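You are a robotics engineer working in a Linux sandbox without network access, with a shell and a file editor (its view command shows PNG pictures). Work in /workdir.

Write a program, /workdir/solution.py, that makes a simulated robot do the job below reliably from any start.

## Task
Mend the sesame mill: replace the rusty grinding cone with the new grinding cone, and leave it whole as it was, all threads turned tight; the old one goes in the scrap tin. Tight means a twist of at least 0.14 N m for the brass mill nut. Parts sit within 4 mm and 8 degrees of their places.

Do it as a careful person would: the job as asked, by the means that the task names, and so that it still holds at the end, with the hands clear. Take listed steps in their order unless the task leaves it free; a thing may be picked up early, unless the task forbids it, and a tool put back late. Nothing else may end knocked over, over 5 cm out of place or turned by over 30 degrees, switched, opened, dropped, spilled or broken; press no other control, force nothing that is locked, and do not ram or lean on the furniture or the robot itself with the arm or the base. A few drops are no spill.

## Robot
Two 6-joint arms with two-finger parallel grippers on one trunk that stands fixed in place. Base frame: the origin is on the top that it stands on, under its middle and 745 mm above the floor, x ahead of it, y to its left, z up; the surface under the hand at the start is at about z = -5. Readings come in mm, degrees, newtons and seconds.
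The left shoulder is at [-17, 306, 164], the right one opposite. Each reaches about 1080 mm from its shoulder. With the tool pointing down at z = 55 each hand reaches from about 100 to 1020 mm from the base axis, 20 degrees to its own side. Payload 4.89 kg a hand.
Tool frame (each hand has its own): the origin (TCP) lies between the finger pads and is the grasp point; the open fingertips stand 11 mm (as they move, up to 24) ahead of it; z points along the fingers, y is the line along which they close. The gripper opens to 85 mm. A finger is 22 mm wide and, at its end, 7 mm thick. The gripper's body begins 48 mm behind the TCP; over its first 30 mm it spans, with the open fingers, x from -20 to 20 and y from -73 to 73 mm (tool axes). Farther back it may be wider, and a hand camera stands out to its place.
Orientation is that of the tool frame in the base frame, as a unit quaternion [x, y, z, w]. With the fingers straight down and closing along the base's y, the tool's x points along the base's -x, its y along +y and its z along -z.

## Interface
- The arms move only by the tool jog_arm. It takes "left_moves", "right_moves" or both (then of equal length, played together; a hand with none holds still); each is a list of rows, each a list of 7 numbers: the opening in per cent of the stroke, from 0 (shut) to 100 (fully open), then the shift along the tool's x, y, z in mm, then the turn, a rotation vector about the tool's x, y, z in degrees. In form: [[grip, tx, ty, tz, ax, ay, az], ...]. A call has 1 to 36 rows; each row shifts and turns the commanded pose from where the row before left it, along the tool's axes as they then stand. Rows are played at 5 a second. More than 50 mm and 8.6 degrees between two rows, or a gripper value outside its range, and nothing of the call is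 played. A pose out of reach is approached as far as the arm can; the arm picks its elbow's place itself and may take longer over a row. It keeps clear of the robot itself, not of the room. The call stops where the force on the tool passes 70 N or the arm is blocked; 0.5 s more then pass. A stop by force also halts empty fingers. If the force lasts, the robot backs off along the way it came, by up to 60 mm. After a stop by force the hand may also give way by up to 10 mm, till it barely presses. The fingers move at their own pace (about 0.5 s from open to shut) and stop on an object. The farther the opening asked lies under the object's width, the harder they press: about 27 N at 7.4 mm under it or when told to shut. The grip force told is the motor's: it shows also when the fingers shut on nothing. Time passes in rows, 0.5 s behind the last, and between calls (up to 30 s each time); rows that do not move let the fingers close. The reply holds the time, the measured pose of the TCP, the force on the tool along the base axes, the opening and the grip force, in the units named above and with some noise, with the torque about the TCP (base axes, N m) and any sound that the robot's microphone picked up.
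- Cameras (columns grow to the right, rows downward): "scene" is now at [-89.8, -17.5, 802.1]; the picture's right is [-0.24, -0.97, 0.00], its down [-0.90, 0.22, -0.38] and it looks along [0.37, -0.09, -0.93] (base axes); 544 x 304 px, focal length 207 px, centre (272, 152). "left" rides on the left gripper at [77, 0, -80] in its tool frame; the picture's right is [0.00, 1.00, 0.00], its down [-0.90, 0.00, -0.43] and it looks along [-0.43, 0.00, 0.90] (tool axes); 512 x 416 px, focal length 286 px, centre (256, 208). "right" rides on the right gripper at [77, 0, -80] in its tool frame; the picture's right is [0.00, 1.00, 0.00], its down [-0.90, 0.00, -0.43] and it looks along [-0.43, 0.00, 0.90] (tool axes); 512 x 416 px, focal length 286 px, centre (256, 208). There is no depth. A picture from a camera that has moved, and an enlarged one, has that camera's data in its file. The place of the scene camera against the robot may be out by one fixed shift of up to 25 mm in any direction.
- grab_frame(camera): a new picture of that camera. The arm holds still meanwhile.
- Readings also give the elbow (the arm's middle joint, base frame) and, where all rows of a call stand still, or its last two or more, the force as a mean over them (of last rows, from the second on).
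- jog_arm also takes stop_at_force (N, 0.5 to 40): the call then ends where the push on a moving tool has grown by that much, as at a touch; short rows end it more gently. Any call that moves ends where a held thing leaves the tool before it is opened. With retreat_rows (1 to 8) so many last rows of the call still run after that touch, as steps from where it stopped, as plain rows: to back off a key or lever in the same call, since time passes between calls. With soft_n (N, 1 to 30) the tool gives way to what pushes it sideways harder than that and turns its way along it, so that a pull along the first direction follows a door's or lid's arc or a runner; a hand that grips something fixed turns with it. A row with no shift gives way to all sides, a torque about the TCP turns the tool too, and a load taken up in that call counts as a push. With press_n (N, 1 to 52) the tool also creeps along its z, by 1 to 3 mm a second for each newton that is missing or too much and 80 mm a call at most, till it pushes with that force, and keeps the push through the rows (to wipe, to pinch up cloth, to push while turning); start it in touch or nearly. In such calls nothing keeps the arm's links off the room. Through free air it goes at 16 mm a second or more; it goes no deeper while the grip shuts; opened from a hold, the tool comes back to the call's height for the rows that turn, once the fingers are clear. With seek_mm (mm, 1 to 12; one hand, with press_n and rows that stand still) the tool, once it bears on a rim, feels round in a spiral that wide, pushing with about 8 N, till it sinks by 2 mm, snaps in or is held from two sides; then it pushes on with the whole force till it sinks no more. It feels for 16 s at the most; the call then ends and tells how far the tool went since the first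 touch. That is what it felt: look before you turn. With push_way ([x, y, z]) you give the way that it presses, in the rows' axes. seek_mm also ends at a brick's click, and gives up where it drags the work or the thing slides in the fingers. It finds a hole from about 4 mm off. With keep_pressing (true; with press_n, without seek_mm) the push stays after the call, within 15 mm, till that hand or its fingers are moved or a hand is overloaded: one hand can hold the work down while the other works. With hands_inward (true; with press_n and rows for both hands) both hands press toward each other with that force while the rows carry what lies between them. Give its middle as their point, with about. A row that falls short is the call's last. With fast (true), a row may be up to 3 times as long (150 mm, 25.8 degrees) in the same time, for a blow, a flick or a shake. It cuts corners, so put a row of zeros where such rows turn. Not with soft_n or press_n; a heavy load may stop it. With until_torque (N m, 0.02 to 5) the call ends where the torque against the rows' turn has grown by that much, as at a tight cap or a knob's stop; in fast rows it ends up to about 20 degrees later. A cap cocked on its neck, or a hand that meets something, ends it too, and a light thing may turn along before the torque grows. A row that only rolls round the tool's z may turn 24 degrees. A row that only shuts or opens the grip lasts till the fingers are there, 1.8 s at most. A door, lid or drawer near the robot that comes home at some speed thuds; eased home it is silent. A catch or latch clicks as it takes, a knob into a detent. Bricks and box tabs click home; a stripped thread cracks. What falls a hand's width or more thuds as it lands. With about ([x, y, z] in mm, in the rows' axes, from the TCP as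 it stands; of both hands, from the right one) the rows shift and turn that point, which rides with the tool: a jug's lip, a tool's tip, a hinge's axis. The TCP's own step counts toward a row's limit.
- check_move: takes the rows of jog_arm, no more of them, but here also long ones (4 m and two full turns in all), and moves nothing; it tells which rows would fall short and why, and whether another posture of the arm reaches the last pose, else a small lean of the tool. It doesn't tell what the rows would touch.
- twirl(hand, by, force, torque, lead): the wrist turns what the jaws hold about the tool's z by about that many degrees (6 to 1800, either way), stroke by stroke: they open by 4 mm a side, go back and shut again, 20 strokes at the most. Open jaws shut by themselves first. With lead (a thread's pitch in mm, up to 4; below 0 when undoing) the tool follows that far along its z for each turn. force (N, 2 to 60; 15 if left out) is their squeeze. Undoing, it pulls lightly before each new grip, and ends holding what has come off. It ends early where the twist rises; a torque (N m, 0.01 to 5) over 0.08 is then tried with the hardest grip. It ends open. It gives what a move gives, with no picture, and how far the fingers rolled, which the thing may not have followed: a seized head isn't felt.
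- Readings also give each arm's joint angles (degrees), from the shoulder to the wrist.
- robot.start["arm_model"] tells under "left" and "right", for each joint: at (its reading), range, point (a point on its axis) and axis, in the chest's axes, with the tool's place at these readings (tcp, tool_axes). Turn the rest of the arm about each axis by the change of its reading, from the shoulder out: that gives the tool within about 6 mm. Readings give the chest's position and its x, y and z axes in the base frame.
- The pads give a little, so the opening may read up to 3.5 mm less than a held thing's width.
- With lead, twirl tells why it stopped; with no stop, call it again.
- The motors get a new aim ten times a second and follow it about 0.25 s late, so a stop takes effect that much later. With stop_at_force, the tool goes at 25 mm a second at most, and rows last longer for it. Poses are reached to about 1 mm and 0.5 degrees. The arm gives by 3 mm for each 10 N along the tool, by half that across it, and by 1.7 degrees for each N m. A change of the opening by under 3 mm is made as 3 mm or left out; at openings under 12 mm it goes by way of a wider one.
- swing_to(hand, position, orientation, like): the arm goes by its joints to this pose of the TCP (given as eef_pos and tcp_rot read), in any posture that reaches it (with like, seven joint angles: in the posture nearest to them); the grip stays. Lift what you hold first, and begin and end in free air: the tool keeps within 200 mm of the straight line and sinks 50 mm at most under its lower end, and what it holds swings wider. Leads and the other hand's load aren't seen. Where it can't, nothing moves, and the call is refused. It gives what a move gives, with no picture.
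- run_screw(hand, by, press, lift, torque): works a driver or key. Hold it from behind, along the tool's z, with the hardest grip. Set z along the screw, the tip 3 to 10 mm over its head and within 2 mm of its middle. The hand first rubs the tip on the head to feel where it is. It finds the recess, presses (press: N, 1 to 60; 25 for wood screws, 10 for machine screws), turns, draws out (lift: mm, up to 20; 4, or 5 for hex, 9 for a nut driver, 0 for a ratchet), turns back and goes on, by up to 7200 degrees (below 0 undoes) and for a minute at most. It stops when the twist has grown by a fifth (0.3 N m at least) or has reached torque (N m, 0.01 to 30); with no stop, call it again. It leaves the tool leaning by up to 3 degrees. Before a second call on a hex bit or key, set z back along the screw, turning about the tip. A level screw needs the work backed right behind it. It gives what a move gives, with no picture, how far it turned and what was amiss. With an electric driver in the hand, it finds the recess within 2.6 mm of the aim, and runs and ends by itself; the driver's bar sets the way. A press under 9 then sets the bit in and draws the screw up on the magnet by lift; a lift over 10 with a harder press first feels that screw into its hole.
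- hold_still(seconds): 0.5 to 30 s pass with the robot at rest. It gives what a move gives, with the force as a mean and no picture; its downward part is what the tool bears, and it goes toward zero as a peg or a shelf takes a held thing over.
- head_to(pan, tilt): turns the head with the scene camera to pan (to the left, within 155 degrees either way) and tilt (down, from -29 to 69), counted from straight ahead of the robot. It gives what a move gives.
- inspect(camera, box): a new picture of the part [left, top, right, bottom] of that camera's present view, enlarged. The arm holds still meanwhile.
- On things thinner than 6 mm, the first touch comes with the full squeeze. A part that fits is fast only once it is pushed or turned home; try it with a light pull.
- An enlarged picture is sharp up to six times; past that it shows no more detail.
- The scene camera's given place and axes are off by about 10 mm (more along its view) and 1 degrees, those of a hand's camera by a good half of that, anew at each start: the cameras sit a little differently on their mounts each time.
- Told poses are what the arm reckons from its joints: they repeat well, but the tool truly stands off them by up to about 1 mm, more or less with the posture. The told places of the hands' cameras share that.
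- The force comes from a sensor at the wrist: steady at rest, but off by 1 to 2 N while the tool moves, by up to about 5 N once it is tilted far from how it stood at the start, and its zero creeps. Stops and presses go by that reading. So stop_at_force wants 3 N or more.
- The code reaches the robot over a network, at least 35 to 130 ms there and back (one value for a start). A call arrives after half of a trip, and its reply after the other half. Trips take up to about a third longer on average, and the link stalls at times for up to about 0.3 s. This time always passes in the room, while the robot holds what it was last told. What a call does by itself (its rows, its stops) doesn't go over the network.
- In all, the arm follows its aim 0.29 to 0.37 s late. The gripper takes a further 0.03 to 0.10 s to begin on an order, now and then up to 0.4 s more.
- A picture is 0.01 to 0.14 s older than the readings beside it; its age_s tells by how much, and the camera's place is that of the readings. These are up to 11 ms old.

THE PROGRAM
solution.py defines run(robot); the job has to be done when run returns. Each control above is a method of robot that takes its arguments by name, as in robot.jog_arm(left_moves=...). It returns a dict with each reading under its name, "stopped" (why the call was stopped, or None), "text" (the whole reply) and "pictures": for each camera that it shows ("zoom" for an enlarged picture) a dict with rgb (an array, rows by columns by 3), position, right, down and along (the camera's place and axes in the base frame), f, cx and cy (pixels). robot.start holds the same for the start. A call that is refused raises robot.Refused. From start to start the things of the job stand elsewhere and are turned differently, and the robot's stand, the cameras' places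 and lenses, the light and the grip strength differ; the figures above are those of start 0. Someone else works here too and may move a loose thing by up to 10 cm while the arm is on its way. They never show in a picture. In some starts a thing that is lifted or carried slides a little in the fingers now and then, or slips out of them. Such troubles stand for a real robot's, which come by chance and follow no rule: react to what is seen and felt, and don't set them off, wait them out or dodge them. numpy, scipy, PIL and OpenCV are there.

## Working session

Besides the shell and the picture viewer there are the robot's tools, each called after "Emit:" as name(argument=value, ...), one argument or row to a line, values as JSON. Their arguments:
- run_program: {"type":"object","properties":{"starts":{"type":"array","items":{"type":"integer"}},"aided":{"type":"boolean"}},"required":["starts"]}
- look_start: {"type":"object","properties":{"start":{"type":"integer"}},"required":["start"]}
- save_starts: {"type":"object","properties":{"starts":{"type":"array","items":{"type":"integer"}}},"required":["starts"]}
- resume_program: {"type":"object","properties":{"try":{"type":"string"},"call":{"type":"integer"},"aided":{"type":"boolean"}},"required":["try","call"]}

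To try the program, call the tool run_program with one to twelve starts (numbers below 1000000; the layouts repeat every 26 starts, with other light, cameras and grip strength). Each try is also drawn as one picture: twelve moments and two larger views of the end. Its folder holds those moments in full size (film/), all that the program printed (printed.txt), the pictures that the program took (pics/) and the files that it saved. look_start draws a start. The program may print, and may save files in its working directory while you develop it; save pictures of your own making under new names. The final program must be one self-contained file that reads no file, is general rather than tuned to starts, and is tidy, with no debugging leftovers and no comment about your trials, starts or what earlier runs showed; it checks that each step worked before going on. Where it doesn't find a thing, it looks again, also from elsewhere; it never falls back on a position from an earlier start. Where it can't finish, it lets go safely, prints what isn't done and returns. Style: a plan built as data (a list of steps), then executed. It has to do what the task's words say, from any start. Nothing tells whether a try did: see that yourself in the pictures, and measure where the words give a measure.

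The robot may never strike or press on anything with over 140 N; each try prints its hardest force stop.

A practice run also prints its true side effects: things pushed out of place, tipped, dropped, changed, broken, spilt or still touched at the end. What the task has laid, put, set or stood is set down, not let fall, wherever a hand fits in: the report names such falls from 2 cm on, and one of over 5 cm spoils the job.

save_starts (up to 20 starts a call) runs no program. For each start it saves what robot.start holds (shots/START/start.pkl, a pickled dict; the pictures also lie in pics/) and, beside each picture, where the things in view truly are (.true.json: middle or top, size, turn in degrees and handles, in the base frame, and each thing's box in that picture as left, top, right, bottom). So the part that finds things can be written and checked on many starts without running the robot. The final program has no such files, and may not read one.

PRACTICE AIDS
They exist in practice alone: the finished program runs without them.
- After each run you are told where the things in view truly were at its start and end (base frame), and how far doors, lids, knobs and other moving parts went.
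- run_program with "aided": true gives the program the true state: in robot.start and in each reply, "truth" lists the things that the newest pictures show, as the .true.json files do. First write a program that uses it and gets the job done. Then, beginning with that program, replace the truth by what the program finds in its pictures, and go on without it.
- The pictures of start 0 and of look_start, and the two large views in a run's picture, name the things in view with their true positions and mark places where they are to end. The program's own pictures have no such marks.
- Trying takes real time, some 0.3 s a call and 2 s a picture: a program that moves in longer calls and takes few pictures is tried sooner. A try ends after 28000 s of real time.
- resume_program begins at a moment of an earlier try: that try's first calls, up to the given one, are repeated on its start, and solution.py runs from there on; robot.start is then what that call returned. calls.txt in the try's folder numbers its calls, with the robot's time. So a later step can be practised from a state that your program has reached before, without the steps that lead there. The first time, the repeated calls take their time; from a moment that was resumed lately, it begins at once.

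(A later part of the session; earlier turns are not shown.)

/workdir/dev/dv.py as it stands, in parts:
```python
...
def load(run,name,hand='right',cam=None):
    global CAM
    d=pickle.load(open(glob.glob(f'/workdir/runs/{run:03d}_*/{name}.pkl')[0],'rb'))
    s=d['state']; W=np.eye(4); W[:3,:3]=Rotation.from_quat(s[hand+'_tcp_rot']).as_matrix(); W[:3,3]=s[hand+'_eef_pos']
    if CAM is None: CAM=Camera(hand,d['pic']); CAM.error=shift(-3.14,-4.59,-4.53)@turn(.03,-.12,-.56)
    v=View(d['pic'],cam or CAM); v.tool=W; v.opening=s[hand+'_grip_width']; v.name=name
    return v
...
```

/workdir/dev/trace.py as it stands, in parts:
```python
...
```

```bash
        raise Setback(f'the {part.name} has slipped out of the fingers')
    part.pose = bench.arm.pose @ bench.hold


def measure_hold(bench):
    """Looks how the part lies in the fingers, where it may have slid or swung."""
    keep_hold(bench)
    part, tool = bench.held, bench.arm.pose
    pivot = tool @ shift(z=18)
    poses = [pivot @ turn(y=swing) @ inv(pivot) @ part.pose for swing in (0, -4, 4, -8, 8, -14, 14, -20, 20)]
    view = bench.close_up(bench.arm.camera, part, poses[:3], 8)
    pose, score = match(view, part.kind.shape, poses, 6, (5, 1, 5, 0.5, 5, 0.5), tool)
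    if score > SEEN:
        bench.hold, part.pose = inv(bench.arm.pose) @ pose, pose


def choose_grasp(bench, part, goals):
    arm = bench.arm
    arm.opening = part.kind.width + 18
    cost, index = min((rate(bench, arm, [part.pose @ grasp, goal @ grasp], part), index)
                      for index, grasp in enumerate(part.kind.grasps) for goal in goals)
    if cost == np.inf:
        raise Setback(f'there is no room for the hand at the {part.name}')
    return part.kind.grasps[index]


def reach_for(bench, part, goals):
    """Finds a part, measures it from close by and brings the open fingers round it."""
    arm, measured = bench.arm, False
    for _ in range(6):
        if part.pose is None:
            find(bench, part)
        tool = part.pose @ choose_grasp(bench, part, goals)
        threaded = part is bench.nut and bench.on_spindle(part.pose)
        if threaded:
            tool = facing(arm, tool[:3, 3], 0, (0, 0, arm.stance(arm.aim)[5]))
        travel(bench, tool @ shift(z=-HOVER), all_round(arm, tool[:3, 3]) if threaded else [tool])
        if measured:
            arm.glide(tool @ shift(z=-22))
            if arm.glide(tool, stop_at_force=GUARD) and apart(arm.pose, tool) > 2:
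                raise Setback(f'the fingers met something at the {part.name}')
            return
        before = part.middle
        if not confirm(bench, part):
            part.pose = None
        measured = part.pose is not None and norm(part.middle - before) < 15
    raise Setback(f'the {part.name} could not be measured')


def take(bench, part, goals):
    arm = bench.arm
    reach_for(bench, part, goals)
    mounted = bench.on_spindle(part.pose)
    if mounted and part is bench.nut:
        unscrew(bench)
    bench.hold = inv(arm.pose) @ part.pose
    bench.hold[1, 3] = 0
    arm.grip(0)
    if not -4 < arm.width - part.kind.width < 2:
        raise Setback(f'the fingers did not close on the {part.name} as they should')
    bench.held = part
    clear = bench.ground.level + (SPINDLE_TOP + 20 if mounted else 45)
    stopped = arm.glide(shift(z=clear - part.pose[2, 3]) @ arm.aim, 60)
    keep_hold(bench)
    if stopped:
        raise Setback(f'the {part.name} did not come away: {stopped}')


def lower(bench, tool, entry):
    """Lowers the held part towards the tool's pose till it bears on something; tells how far above that is."""
    arm = bench.arm
    arm.settle(shift(z=entry + 4) @ tool, 0.3 if entry else 1.5)
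    free = arm.feel()[0][2]
    legs = [(entry - 4, 8), (3, 25)] if entry > 10 else []
    for height, speed in legs + [(-1.5, 8), (-3, 8), (-5, 8)]:
        for _ in range(3):
            stopped = arm.glide(shift(z=height) @ tool, speed, stop_at_force=GUARD)
            keep_hold(bench)
            if arm.feel()[0][2] - free > 2:
                return (arm.pose - tool)[2, 3]
            if not stopped:
                break
        else:
            break
    return (arm.pose - tool)[2, 3]


def let_go(bench):
    arm, part = bench.arm, bench.held
    part.pose = arm.pose @ bench.hold
    arm.grip(arm.width + 16)
    bench.held = None
    arm.glide(arm.aim @ shift(z=-HOVER))


def put(bench, part, place):
    arm, entry, failures = bench.arm, place.entry(part), 0
    for _ in range(8):
        measure_hold(bench)
        goal = min(place.goals(bench, part), key=lambda pose: rate(bench, arm, [pose @ inv(bench.hold)]))
        above = shift(z=SPINDLE_TOP + 20 - goal[2, 3] + bench.ground.level if entry else 45)
        travel(bench, above @ goal @ inv(bench.hold), [goal @ inv(bench.hold)])
        measure_hold(bench)
        goal = place.recheck(bench, part, goal)
        if goal is None:
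            continue
        tool = goal @ inv(bench.hold)
        arm.glide(above @ tool)
        height = lower(bench, tool, entry)
        if abs(height) < 2.5:
            return let_go(bench)
        failures += 1
        arm.glide(above @ tool, 60)
    raise Setback(f'the {part.name} would not go {place.name}')


def move_part(bench, name, place):
    part = bench.things[name]
    if bench.held is not part:
        if part.pose is None:
            find(bench, part)
        take(bench, part, place.goals(bench, part))
    put(bench, part, place)
    if not confirm(bench, part):
        part.pose = None
    if part.pose is None or not place.holds(bench, part):
        raise Setback(f'the {name} is not seen {place.name}')


# ---------------------------------------------------------------- the nut's thread

PITCH = 1.25
SWING = 155.0
TIGHT = 0.22


def wind_back(bench, roll, squeeze):
    """Opens, turns the wrist to that roll and takes the nut again; gives force and torque as felt while open."""
    arm, nut = bench.arm, bench.nut
    arm.grip(NUT.width + 11)
    arm.roll(roll - arm.stance(arm.aim)[5])
    arm.settle(facing(arm, nut.pose[:3, 3] + NUT.grasps[0][:3, 3], 0, (0, 0, roll)), 0.6)
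    unloaded = arm.feel()
    arm.grip(squeeze)
    return unloaded


def nut_rise(bench):
    return (bench.nut.pose - bench.seat(bench.nut))[2, 3]


def note_rise(bench, rise):
    bench.nut.pose = bench.seat(bench.nut) @ shift(z=np.clip(rise, 0, NUT_TRAVEL))


def comes_off(arm, unloaded):
    for _ in range(2):
        arm.glide(shift(z=2) @ arm.aim, rest=3)
        if unloaded[2] - arm.reading('force')[2] > 2.5:
            return False
    return True


def unscrew(bench):
    """Turns the nut back, stroke by stroke, till a light pull lifts it."""
    arm = bench.arm
    note_rise(bench, nut_rise(bench))
    for _ in range(12):
        force, _ = wind_back(bench, SWING, 0 if nut_rise(bench) < 1 else NUT.width - 4.5)
        hold = inv(arm.pose) @ bench.nut.pose
        if abs(arm.width - NUT.width) > 4 or arm.roll(-2 * SWING, lead=PITCH):
            raise Setback('the nut could not be turned')
        note_rise(bench, nut_rise(bench) + PITCH * SWING / 180)
        if comes_off(arm, force):
            bench.nut.pose = arm.pose @ hold
            return
    raise Setback('the nut does not come off its thread')


def tighten(bench):
    """Runs the nut down, slowly near its seat, and turns it on till the wrist measures a tight twist."""
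    arm, nut = bench.arm, bench.nut
    reach_for(bench, nut, [nut.pose])
    note_rise(bench, nut_rise(bench))
    twist = 0.0
    for _ in range(14):
        near = nut_rise(bench) < 2.0
        _, torque = wind_back(bench, -SWING, 0 if near else NUT.width - 4.5)
        stopped = arm.roll(2 * SWING - 15, 6 if near else 22, PITCH, until_torque=0.1)
        note_rise(bench, nut_rise(bench) - PITCH * (arm.stance(arm.pose)[5] + SWING) / 360)
        twist = arm.feel()[1][2] - torque[2]
        while 0.07 < twist < TIGHT and arm.stance(arm.aim)[5] < SWING:
            arm.roll(4)
            twist = arm.feel()[1][2] - torque[2]
        if twist >= TIGHT:
            break
    arm.grip(NUT.width + 16)
    arm.glide(shift(z=HOVER) @ arm.aim)
    if twist < TIGHT or not confirm(bench, nut) or apart(nut.pose, bench.seat(nut)) > 2.5:
        raise Setback('the nut is not tight on its seat')
    print(f'The nut is tight: {twist:.2f} N m.')


def withdraw(bench):
    travel(bench, shift(z=100) @ bench.arm.aim)


# ---------------------------------------------------------------- the plan

PLAN = [
    ('find the mill, the scrap tin and the new cone', survey),
    ('measure the mill', take_bearings),
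    ('unscrew the nut and lay it aside', move_part, 'nut', Aside),
    ('lift off the crank and lay it aside', move_part, 'crank', Aside),
    ('put the rusty cone in the scrap tin', move_part, 'rusty cone', InTin),
    ('fit the new cone', move_part, 'new cone', OnMill),
    ('fit the crank', move_part, 'crank', OnMill),
    ('set the nut on the spindle', move_part, 'nut', OnMill),
    ('turn the nut tight', tighten),
    ('take the hand away', withdraw),
]
ATTEMPTS = 1


def run(robot):
    bench = Bench(robot)
    for number, (title, action, *arguments) in enumerate(PLAN):
        for _ in range(ATTEMPTS):
            try:
                action(bench, *arguments)
                print(f'Done: {title}.')
                break
            except Setback as setback:
                print(f'Setback: {setback}.')
        else:
            print('Not done: ' + '; '.join(step[0] for step in PLAN[number:]) + '.')
            return
E
python - <<'E'
s=open('src/a_geom.py').read()
s=s.replace("import cv2\n","from itertools import product\n\nimport cv2\n").replace("from scipy.spatial import ConvexHull","from scipy.optimize import least_squares\nfrom scipy.spatial import ConvexHull")
s=s.replace('''    """A cluster of balls that, like a Shape, can be in the way of a look or a move."""

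    def __init__(self, centres, radii):
        self.radii = np.broadcast_to(radii, centres.shape[:-1]).ravel()
        self.centres = centres.reshape(-1, 3)
''','''    """Balls, given as rows of (x, y, z, radius), that like a Shape can be in the way of a look or a move."""

    def __init__(self, *clusters):
        rows = np.vstack([cluster.reshape(-1, 4) for cluster in clusters])
        self.centres, self.radii = rows[:, :3], rows[:, 3]
''')
open('src/a_geom.py','w').write(s)
s=open('src/c_view.py').read()
s=s.replace("camera, tool=None, screens=()","camera, screens=()").replace("self.camera, self.tool, self.screens = camera, tool, list(screens)","self.camera, self.screens = camera, list(screens)")
open('src/c_view.py','w').write(s)
s=open('dev/dv.py').read()
s=s.replace("v=View(d['pic'],cam or CAM,W);","v=View(d['pic'],cam or CAM); v.tool=W;")
open('dev/dv.py','w').write(s)
s=open('src/b_models.py').read()
s=s.replace("SPINDLE_TOP = 198.6\n","HOPPER_TOP, SPINDLE_TOP = 139.8, 198.6\nNUT_TRAVEL = 7.3\n").replace("(57.2, 139.8)","(57.2, HOPPER_TOP)")
s=s.replace('''def cone_kind(colour):''','''class PartKind(Kind):
    """A part of the mill: it fits every symmetry degrees, at the height seat, after sliding on by entry.

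    The fingers take it where it has that width, with the TCP at the height grip over its origin.
    """

    def __init__(self, shape, bulk, rests, symmetry, seat, entry, width, grip):
        super().__init__(shape, bulk, rests)
        self.symmetry, self.seat, self.entry, self.width = symmetry, seat, entry, width
        self.grasps = [turn(z=yaw) @ shift(z=grip) @ turn(y=180) for yaw in range(0, 360, min(symmetry, 180))]
        self.yaws = [yaw for yaw in range(-42, 43, 6) if abs(yaw) <= rests[0][1] / 2]


def cone_kind(colour):''')
s=s.replace('''    return Kind(shape, [lathe((16, 0), (25, 30), (13, 35), sides=12), lathe((13.5, 34), (13.5, 100), sides=12)],
                [(np.eye(4), 90), (turn(y=101.5), 360)])''','''    return PartKind(shape, [lathe((16, 0), (25, 30), (13, 35), sides=12), lathe((13.5, 34), (13.5, 85), sides=12),
                            block((-8.5, 8.5), (-8.5, 8.5), (85, 99))],
                    [(np.eye(4), 90), (turn(y=100), 360)], symmetry=90, seat=83.0, entry=115.6, width=17.5, grip=110)''')
s=s.replace("SPINDLE = Shape([lathe((4, 186), (4, 196.5), (2.9, SPINDLE_TOP), sides=24)], spacing=0.5)\n","")
s=s.replace("NUT = Kind(","NUT = PartKind(").replace("[(np.eye(4), 1), (turn(y=90), 360)])","[(np.eye(4), 1), (turn(y=90), 360)], symmetry=30, seat=184.0, entry=7.3, width=30, grip=29)")
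s=s.replace("CRANK = Kind(","CRANK = PartKind(").replace("    [(np.eye(4), 360)])","    [(np.eye(4), 360)], symmetry=360, seat=168.5, entry=14.5, width=32, grip=26)")
s=s.replace("NEW_CONE, RUSTY_CONE = cone_kind('steel'), cone_kind('brown')","KINDS = {'mill': MILL, 'scrap tin': TIN, 'nut': NUT, 'crank': CRANK,\n         'rusty cone': cone_kind('brown'), 'new cone': cone_kind('steel')}")
open('src/b_models.py','w').write(s)
E
cat > dev/trace.py <<'E'


# ---- development only: logging
import pickle as _pk, time as _time, traceback as _tb, zlib as _zl
_LOG = []
def _f(p):
    if p is None: return 'None'
    return '(%.2f %.2f %.2f y%.1f t%.1f)' % (*p[:3, 3], yaw_of(p), tilt_of(p))
def _fmt(x):
    if isinstance(x, np.ndarray) and x.shape == (4, 4): return _f(x)
    if isinstance(x, (tuple, list)): return '[' + ', '.join(_fmt(y) for y in x[:3]) + (' ..%d' % len(x) if len(x) > 3 else '') + ']' if len(x) <= 3 else '[%s ..%d]' % (_fmt(x[0]), len(x))
    if isinstance(x, (float, np.floating)): return '%.2f' % x
    if isinstance(x, np.ndarray): return str(x.round(1).tolist())[:60]
    if hasattr(x, 'name'): return x.name
    if isinstance(x, (Bench, View, Shape, Balls)): return '.'
    return str(x)
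def _say(s): _LOG.append(s); _OUT.write(s + '\n'); _OUT.flush()
def _trace(name, enter=False):
    fn = globals().get(name)
    if fn is None: return
    def w(*a, **k):
        if enter: _say('> %s(%s)' % (name, ', '.join(_fmt(x) for x in a[1:])))
        r = fn(*a, **k)
        extra = ''
        if name == 'measure_hold': extra = ' hold %s rv %s' % (a[0].hold[:3, 3].round(2), (np.degrees(a[0].hold[:2, 2])).round(2))
        if name == 'calibrate': e = a[0].arm.camera.error; extra = ' err %s %s mill %s' % (e[:3, 3].round(2), rotvec(e).round(2), _f(a[0].mill.pose))
        if not enter or r is not None or extra: _say('  %s(%s) = %s%s' % (name, ', '.join(_fmt(x) for x in a[1:]), _fmt(r), extra))
        return r
    globals()[name] = w
for _n in ('measure', 'match', 'spot', 'measure_hold', 'lower', 'choose_grasp', 'comes_off', 'calibrate'): _trace(_n)
for _n in ('find', 'confirm', 'travel', 'take', 'put', 'reach_for', 'unscrew', 'tighten', 'let_go', 'recover', 'stand_up'): _trace(_n, True)
_print = print
def print(*a): _print(*a); _say('## ' + ' '.join(map(str, a)))
class _Spy:
    def __init__(s, r): s.r = r; s.Refused = r.Refused; s.start = r.start; s.rec = [('start', {}, s.pack(r.start))]; s.n = 0; s.tr = {}
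    def pack(s, rep):
        rep = dict(rep); rep['pictures'] = {k: {**p, 'rgb': cv2.imencode('.png', np.asarray(p['rgb']))[1]} for k, p in rep.get('pictures', {}).items()}; return rep
    def __getattr__(s, name):
        def call(**k):
            s.n += 1
            try: rep = getattr(s.r, name)(**k)
            except s.Refused as e:
                s.rec.append((name, k, str(e))); _say('     #%d %s REFUSED %s' % (s.n, name, e)); raise
            s.rec.append((name, k, s.pack(rep)))
            h = 'left' if 'left_moves' in k or 'left' in (k.get('camera'), k.get('hand')) else 'right'
            rows = k.get(h + '_moves'); o = {a: b for a, b in k.items() if not a.endswith('_moves')}
            note = [l for l in rep['text'].split('\n') if l and not l.startswith(('left_', 'right_', 'time', 'chest', 'head', 'left joints', 'right joints', 'truth')) and name not in ('grab_frame', 'inspect') or 'heard' in l]
            _say('     #%d t%.1f %s %s %s %s F%s M%s w%s f%s r%s %s %s' % (s.n, rep['time'], name[:4], h[0] + str(len(rows)) + ' g%.0f' % rows[0][0] if rows else '', o or '', rep.get(h + '_eef_pos'), rep.get(h + '_force'), rep.get(h + '_moment'), rep.get(h + '_grip_width'), rep.get(h + '_finger_force'), rep.get(h + '_joint angles', [0])[-1], 'STOP ' + rep['stopped'] if rep.get('stopped') else '', note or ''))
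            t = rep.get('truth')
            for x in (t['things'] if isinstance(t, dict) else t or []):
                d = (x.get('centre', x.get('top')), x.get('yaw'), x.get('tilt'))
                if s.tr.get(x['name']) != d: s.tr[x['name']] = d; _say('          TRUE %s %s' % (x['name'], d))
            return rep
        return call
_run = run
def run(robot):
    global _OUT
    _OUT = open('log.txt', 'w'); spy = _Spy(robot); t0 = _time.process_time()
    try: _run(spy)
    except Exception: print(_tb.format_exc())
    finally:
        _pk.dump(spy.rec, open('rec.pkl', 'wb')); print('calls', spy.n, 'cpu %.0f' % (_time.process_time() - t0))
E
cat > build.py <<'E'
import glob, re, sys
parts=[]
for f in sorted(glob.glob('/workdir/src/*.py')):
    s=open(f).read()
    s=re.sub(r'^from [a-z]_\w+ import \*\n\n','',s)
    parts.append(s.strip('\n'))
out='\n\n\n'.join(parts)+'\n'
if 'final' not in sys.argv: out+=open('/workdir/dev/trace.py').read()
for extra in sys.argv[1:]:
    if extra.endswith('.py'): out+=open(extra).read()
open('/workdir/solution.py','w').write(out)
compile(out,'solution.py','exec'); print(out.count('\n'),'lines')
E
python build.py
```

```text
1508 lines
```

Emit:
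run_program(
  starts=[2,0,7],
  aided=true,
)

```text
start 2: the program ran to its end; ended at 0 s after 1 calls; force stops 0; side effects: none; picture: runs/013_start2/film.png
truly, at the start (base frame, mm): sesame mill middle [159.0, 80.0, 96.0], turned -110.0 degrees; new grinding cone middle [292.0, -113.0, 47.0], turned 59.0 degrees; mill crank middle [144.0, 39.0, 184.0], turned -110.0 degrees; brass mill nut middle [159.0, 80.0, 189.0], turned -110.0 degrees; rusty grinding cone middle [159.0, 80.0, 130.0], turned -110.0 degrees; scrap tin top [73.0, -162.0, 1.0], turned -119.0 degrees; sesame mill leaflet middle [480.0, 145.0, 129.0], turned -94.0 degrees; shed crock middle [554.0, -545.0, 73.0], turned -91.0 degrees
truly, at the end (base frame, mm): sesame mill middle [159.0, 80.0, 96.0], turned -110.0 degrees; new grinding cone middle [292.0, -113.0, 47.0], turned 59.0 degrees; mill crank middle [144.0, 39.0, 184.0], turned -110.0 degrees; brass mill nut middle [159.0, 80.0, 189.0], turned -110.0 degrees; rusty grinding cone middle [159.0, 80.0, 130.0], turned -110.0 degrees; scrap tin top [73.0, -162.0, 1.0], turned -119.0 degrees; sesame mill leaflet middle [480.0, 145.0, 129.0], turned -94.0 degrees; shed crock middle [554.0, -545.0, 73.0], turned -91.0 degrees
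Traceback (most recent call last):
  File "solution.py", line 1505, in run
    try: _run(spy)
         ~~~~^^^^^
  File "solution.py", line 1439, in run
    action(bench, *arguments)
    ~~~~~~^^^^^^^^^^^^^^^^^^^
  File "solution.py", line 1015, in survey
    find(bench, mill)
    ~~~~^^^^^^^^^^^^^
  File "solution.py", line 1469, in w
    r = fn(*a, **k)
  File "solution.py", line 990, in find
    if spot(bench, bench.head, thing, (None,) if large else tiles(bench.head)):
       ~~~~^^^^^^^^^^^^^^^^^^^^^^^^^^^^^^^^^^^^^^^^^^^^^^^^^^^^^^^^^^^^^^^^^^^
  File "solution.py", line 1469, in w
    r = fn(*a, **k)
  File "solution.py", line 969, in spot
    sightings(bench.picture(camera, thing, box), thing.kind, bench.ground.level, bench.ground.likelihood)]
              ~~~~~~~~~~~~~^^^^^^^^^^^^^^^^^^^^
  File "solution.py", line 808, in picture
    picture = self.link.call('grab_frame', camera=camera.name)['pictures'][camera.name]
              ~~~~~~~~~~~~~~^^^^^^^^^^^^^^^^^^^^^^^^^^^^^^^^^^
  File "solution.py", line 534, in call
    reply = getattr(self.robot, control)(**arguments)
  File "solution.py", line 1494, in call
    _say('     #%d t%.1f %s %s %s %s F%s M%s w%s f%s r%s %s %s' % (s.n, rep['time'], name[:4], h[0] + str(len(rows)) + ' g%.0f' % rows[0][0] if rows else '', o or '', rep.get(h + '_eef_pos'), rep.get(h + '_force'), rep.get(h + '_moment'), rep.get(h + '_grip_width'), rep.get(h + '_finger_force'), rep.get(h + '_joint angles', [0])[-1], 'STOP ' + rep['stopped'] if rep.get('stopped') else '', note or ''))
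                                                                        ~~~^^^^^^^^
KeyError: 'time'

calls 1 cpu 0

start 0: the program ran to its end; ended at 0 s after 1 calls; force stops 0; side effects: none; picture: runs/013_start0/film.png
truly, at the start (base frame, mm): sesame mill middle [238.0, -258.0, 95.0], turned 89.0 degrees; new grinding cone middle [17.0, -183.0, 45.0], turned -70.0 degrees; mill crank middle [240.0, -215.0, 183.0], turned 89.0 degrees; brass mill nut middle [238.0, -258.0, 187.0], turned 89.0 degrees; rusty grinding cone middle [238.0, -258.0, 129.0], turned 89.0 degrees; scrap tin top [290.0, 25.0, -1.0], turned 53.0 degrees
truly, at the end (base frame, mm): sesame mill middle [238.0, -258.0, 95.0], turned 89.0 degrees; new grinding cone middle [17.0, -183.0, 45.0], turned -70.0 degrees; mill crank middle [240.0, -215.0, 183.0], turned 89.0 degrees; brass mill nut middle [238.0, -258.0, 187.0], turned 89.0 degrees; rusty grinding cone middle [238.0, -258.0, 129.0], turned 89.0 degrees; scrap tin top [290.0, 25.0, -1.0], turned 53.0 degrees
Traceback (most recent call last):
  File "solution.py", line 1505, in run
    try: _run(spy)
         ~~~~^^^^^
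  File "solution.py", line 1439, in run
    action(bench, *arguments)
    ~~~~~~^^^^^^^^^^^^^^^^^^^
  File "solution.py", line 1015, in survey
    find(bench, mill)
    ~~~~^^^^^^^^^^^^^
  File "solution.py", line 1469, in w
    r = fn(*a, **k)
  File "solution.py", line 990, in find
    if spot(bench, bench.head, thing, (None,) if large else tiles(bench.head)):
       ~~~~^^^^^^^^^^^^^^^^^^^^^^^^^^^^^^^^^^^^^^^^^^^^^^^^^^^^^^^^^^^^^^^^^^^
  File "solution.py", line 1469, in w
    r = fn(*a, **k)
  File "solution.py", line 969, in spot
    sightings(bench.picture(camera, thing, box), thing.kind, bench.ground.level, bench.ground.likelihood)]
              ~~~~~~~~~~~~~^^^^^^^^^^^^^^^^^^^^
  File "solution.py", line 808, in picture
    picture = self.link.call('grab_frame', camera=camera.name)['pictures'][camera.name]
              ~~~~~~~~~~~~~~^^^^^^^^^^^^^^^^^^^^^^^^^^^^^^^^^^
  File "solution.py", line 534, in call
    reply = getattr(self.robot, control)(**arguments)
  File "solution.py", line 1494, in call
    _say('     #%d t%.1f %s %s %s %s F%s M%s w%s f%s r%s %s %s' % (s.n, rep['time'], name[:4], h[0] + str(len(rows)) + ' g%.0f' % rows[0][0] if rows else '', o or '', rep.get(h + '_eef_pos'), rep.get(h + '_force'), rep.get(h + '_moment'), rep.get(h + '_grip_width'), rep.get(h + '_finger_force'), rep.get(h + '_joint angles', [0])[-1], 'STOP ' + rep['stopped'] if rep.get('stopped') else '', note or ''))
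                                                                        ~~~^^^^^^^^
KeyError: 'time'

calls 1 cpu 0

start 7: the program ran to its end; ended at 0 s after 1 calls; force stops 0; side effects: none; picture: runs/013_start7/film.png
truly, at the start (base frame, mm): sesame mill middle [206.0, 224.0, 92.0], turned -145.0 degrees; new grinding cone middle [191.0, -120.0, 42.0], turned 10.0 degrees; mill crank middle [171.0, 198.0, 180.0], turned -145.0 degrees; brass mill nut middle [206.0, 224.0, 184.0], turned -145.0 degrees; rusty grinding cone middle [206.0, 224.0, 125.0], turned -145.0 degrees; scrap tin top [48.0, -158.0, -4.0], turned -64.0 degrees; sesame mill leaflet middle [444.0, 242.0, 125.0], turned -95.0 degrees
truly, at the end (base frame, mm): sesame mill middle [206.0, 224.0, 92.0], turned -145.0 degrees; new grinding cone middle [191.0, -120.0, 42.0], turned 10.0 degrees; mill crank middle [171.0, 198.0, 180.0], turned -145.0 degrees; brass mill nut middle [206.0, 224.0, 184.0], turned -145.0 degrees; rusty grinding cone middle [206.0, 224.0, 125.0], turned -145.0 degrees; scrap tin top [48.0, -158.0, -4.0], turned -64.0 degrees; sesame mill leaflet middle [444.0, 242.0, 125.0], turned -95.0 degrees
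Traceback (most recent call last):
  File "solution.py", line 1505, in run
    try: _run(spy)
         ~~~~^^^^^
  File "solution.py", line 1439, in run
    action(bench, *arguments)
    ~~~~~~^^^^^^^^^^^^^^^^^^^
  File "solution.py", line 1015, in survey
    find(bench, mill)
    ~~~~^^^^^^^^^^^^^
  File "solution.py", line 1469, in w
    r = fn(*a, **k)
  File "solution.py", line 990, in find
    if spot(bench, bench.head, thing, (None,) if large else tiles(bench.head)):
       ~~~~^^^^^^^^^^^^^^^^^^^^^^^^^^^^^^^^^^^^^^^^^^^^^^^^^^^^^^^^^^^^^^^^^^^
  File "solution.py", line 1469, in w
    r = fn(*a, **k)
  File "solution.py", line 969, in spot
    sightings(bench.picture(camera, thing, box), thing.kind, bench.ground.level, bench.ground.likelihood)]
              ~~~~~~~~~~~~~^^^^^^^^^^^^^^^^^^^^
  File "solution.py", line 808, in picture
    picture = self.link.call('grab_frame', camera=camera.name)['pictures'][camera.name]
              ~~~~~~~~~~~~~~^^^^^^^^^^^^^^^^^^^^^^^^^^^^^^^^^^
  File "solution.py", line 534, in call
    reply = getattr(self.robot, control)(**arguments)
  File "solution.py", line 1494, in call
    _say('     #%d t%.1f %s %s %s %s F%s M%s w%s f%s r%s %s %s' % (s.n, rep['time'], name[:4], h[0] + str(len(rows)) + ' g%.0f' % rows[0][0] if rows else '', o or '', rep.get(h + '_eef_pos'), rep.get(h + '_force'), rep.get(h + '_moment'), rep.get(h + '_grip_width'), rep.get(h + '_finger_force'), rep.get(h + '_joint angles', [0])[-1], 'STOP ' + rep['stopped'] if rep.get('stopped') else '', note or ''))
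                                                                        ~~~^^^^^^^^
KeyError: 'time'

calls 1 cpu 0
```

```bash
cd /workdir && wc -l src/*.py && python - <<'E'
import pickle
r=pickle.load(open('runs/013_start2/rec.pkl','rb'))[1][2]
print({k:(v if k not in('pictures','truth') else '...') for k,v in r.items()}); print({k:v for k,v in r['pictures']['scene'].items() if k!='rgb'})
s=open('dev/trace.py').read()
s=s.replace("            _say('     #%d t%.1f","            if 'time' not in rep: _say('     #%d %s %s %s' % (s.n, name, o, note or ''))\n            else: _say('     #%d t%.1f")
open('dev/trace.py','w').write(s)
E
python build.py
```

```text
  156 src/a_geom.py
   80 src/b_models.py
  273 src/c_view.py
  164 src/d_arm.py
  145 src/e_world.py
  120 src/f_move.py
  162 src/g_look.py
  347 src/h_steps.py
 1447 total
{'stopped': None, 'text': 'taken', 'taken': '', 'truth': '...', 'pictures': '...'}
{'position': array([-87.1,   9.8, 802.8]), 'right': array([ 0.1329, -0.9911,  0.    ]), 'down': array([-0.9135, -0.1225, -0.388 ]), 'along': array([ 0.3845,  0.0515, -0.9217]), 'f': 246.5, 'cx': 272.0, 'cy': 152.0, 'age_s': 0.023}
1509 lines
```

Emit:
run_program(
  starts=[2],
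  aided=true,
)

```text
start 2: the program ran to its end; ended at 157 s after 103 calls; force stops 0; side effects: mill nut is still touched; picture: runs/014_start2/film.png
truly, at the start (base frame, mm): sesame mill middle [159.0, 80.0, 96.0], turned -110.0 degrees; new grinding cone middle [292.0, -113.0, 47.0], turned 59.0 degrees; mill crank middle [144.0, 39.0, 184.0], turned -110.0 degrees; brass mill nut middle [159.0, 80.0, 189.0], turned -110.0 degrees; rusty grinding cone middle [159.0, 80.0, 130.0], turned -110.0 degrees; scrap tin top [73.0, -162.0, 1.0], turned -119.0 degrees; sesame mill leaflet middle [480.0, 145.0, 129.0], turned -94.0 degrees; shed crock middle [554.0, -545.0, 73.0], turned -91.0 degrees
truly, at the end (base frame, mm): sesame mill middle [159.0, 80.0, 96.0], turned -111.0 degrees; new grinding cone middle [292.0, -113.0, 47.0], turned 59.0 degrees; mill crank middle [144.0, 39.0, 184.0], turned -111.0 degrees; brass mill nut middle [345.0, -249.0, 50.0], turned 147.0 degrees; rusty grinding cone middle [159.0, 80.0, 130.0], turned -111.0 degrees; scrap tin top [73.0, -162.0, 1.0], turned -119.0 degrees; scrap tin middle [73.0, -162.0, 12.0], turned -119.0 degrees; shed crock middle [554.0, -545.0, 73.0], turned -91.0 degrees; sesame mill leaflet middle [480.0, 145.0, 129.0], turned -94.0 degrees
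Done: find the mill, the scrap tin and the new cone.
Done: measure the mill.
Setback: jog_arm was refused: row 6 steps farther than a row can; nothing moved.
Not done: unscrew the nut and lay it aside; lift off the crank and lay it aside; put the rusty cone in the scrap tin; fit the new cone; fit the crank; set the nut on the spindle; turn the nut tight; take the hand away.
calls 103 cpu 12
```

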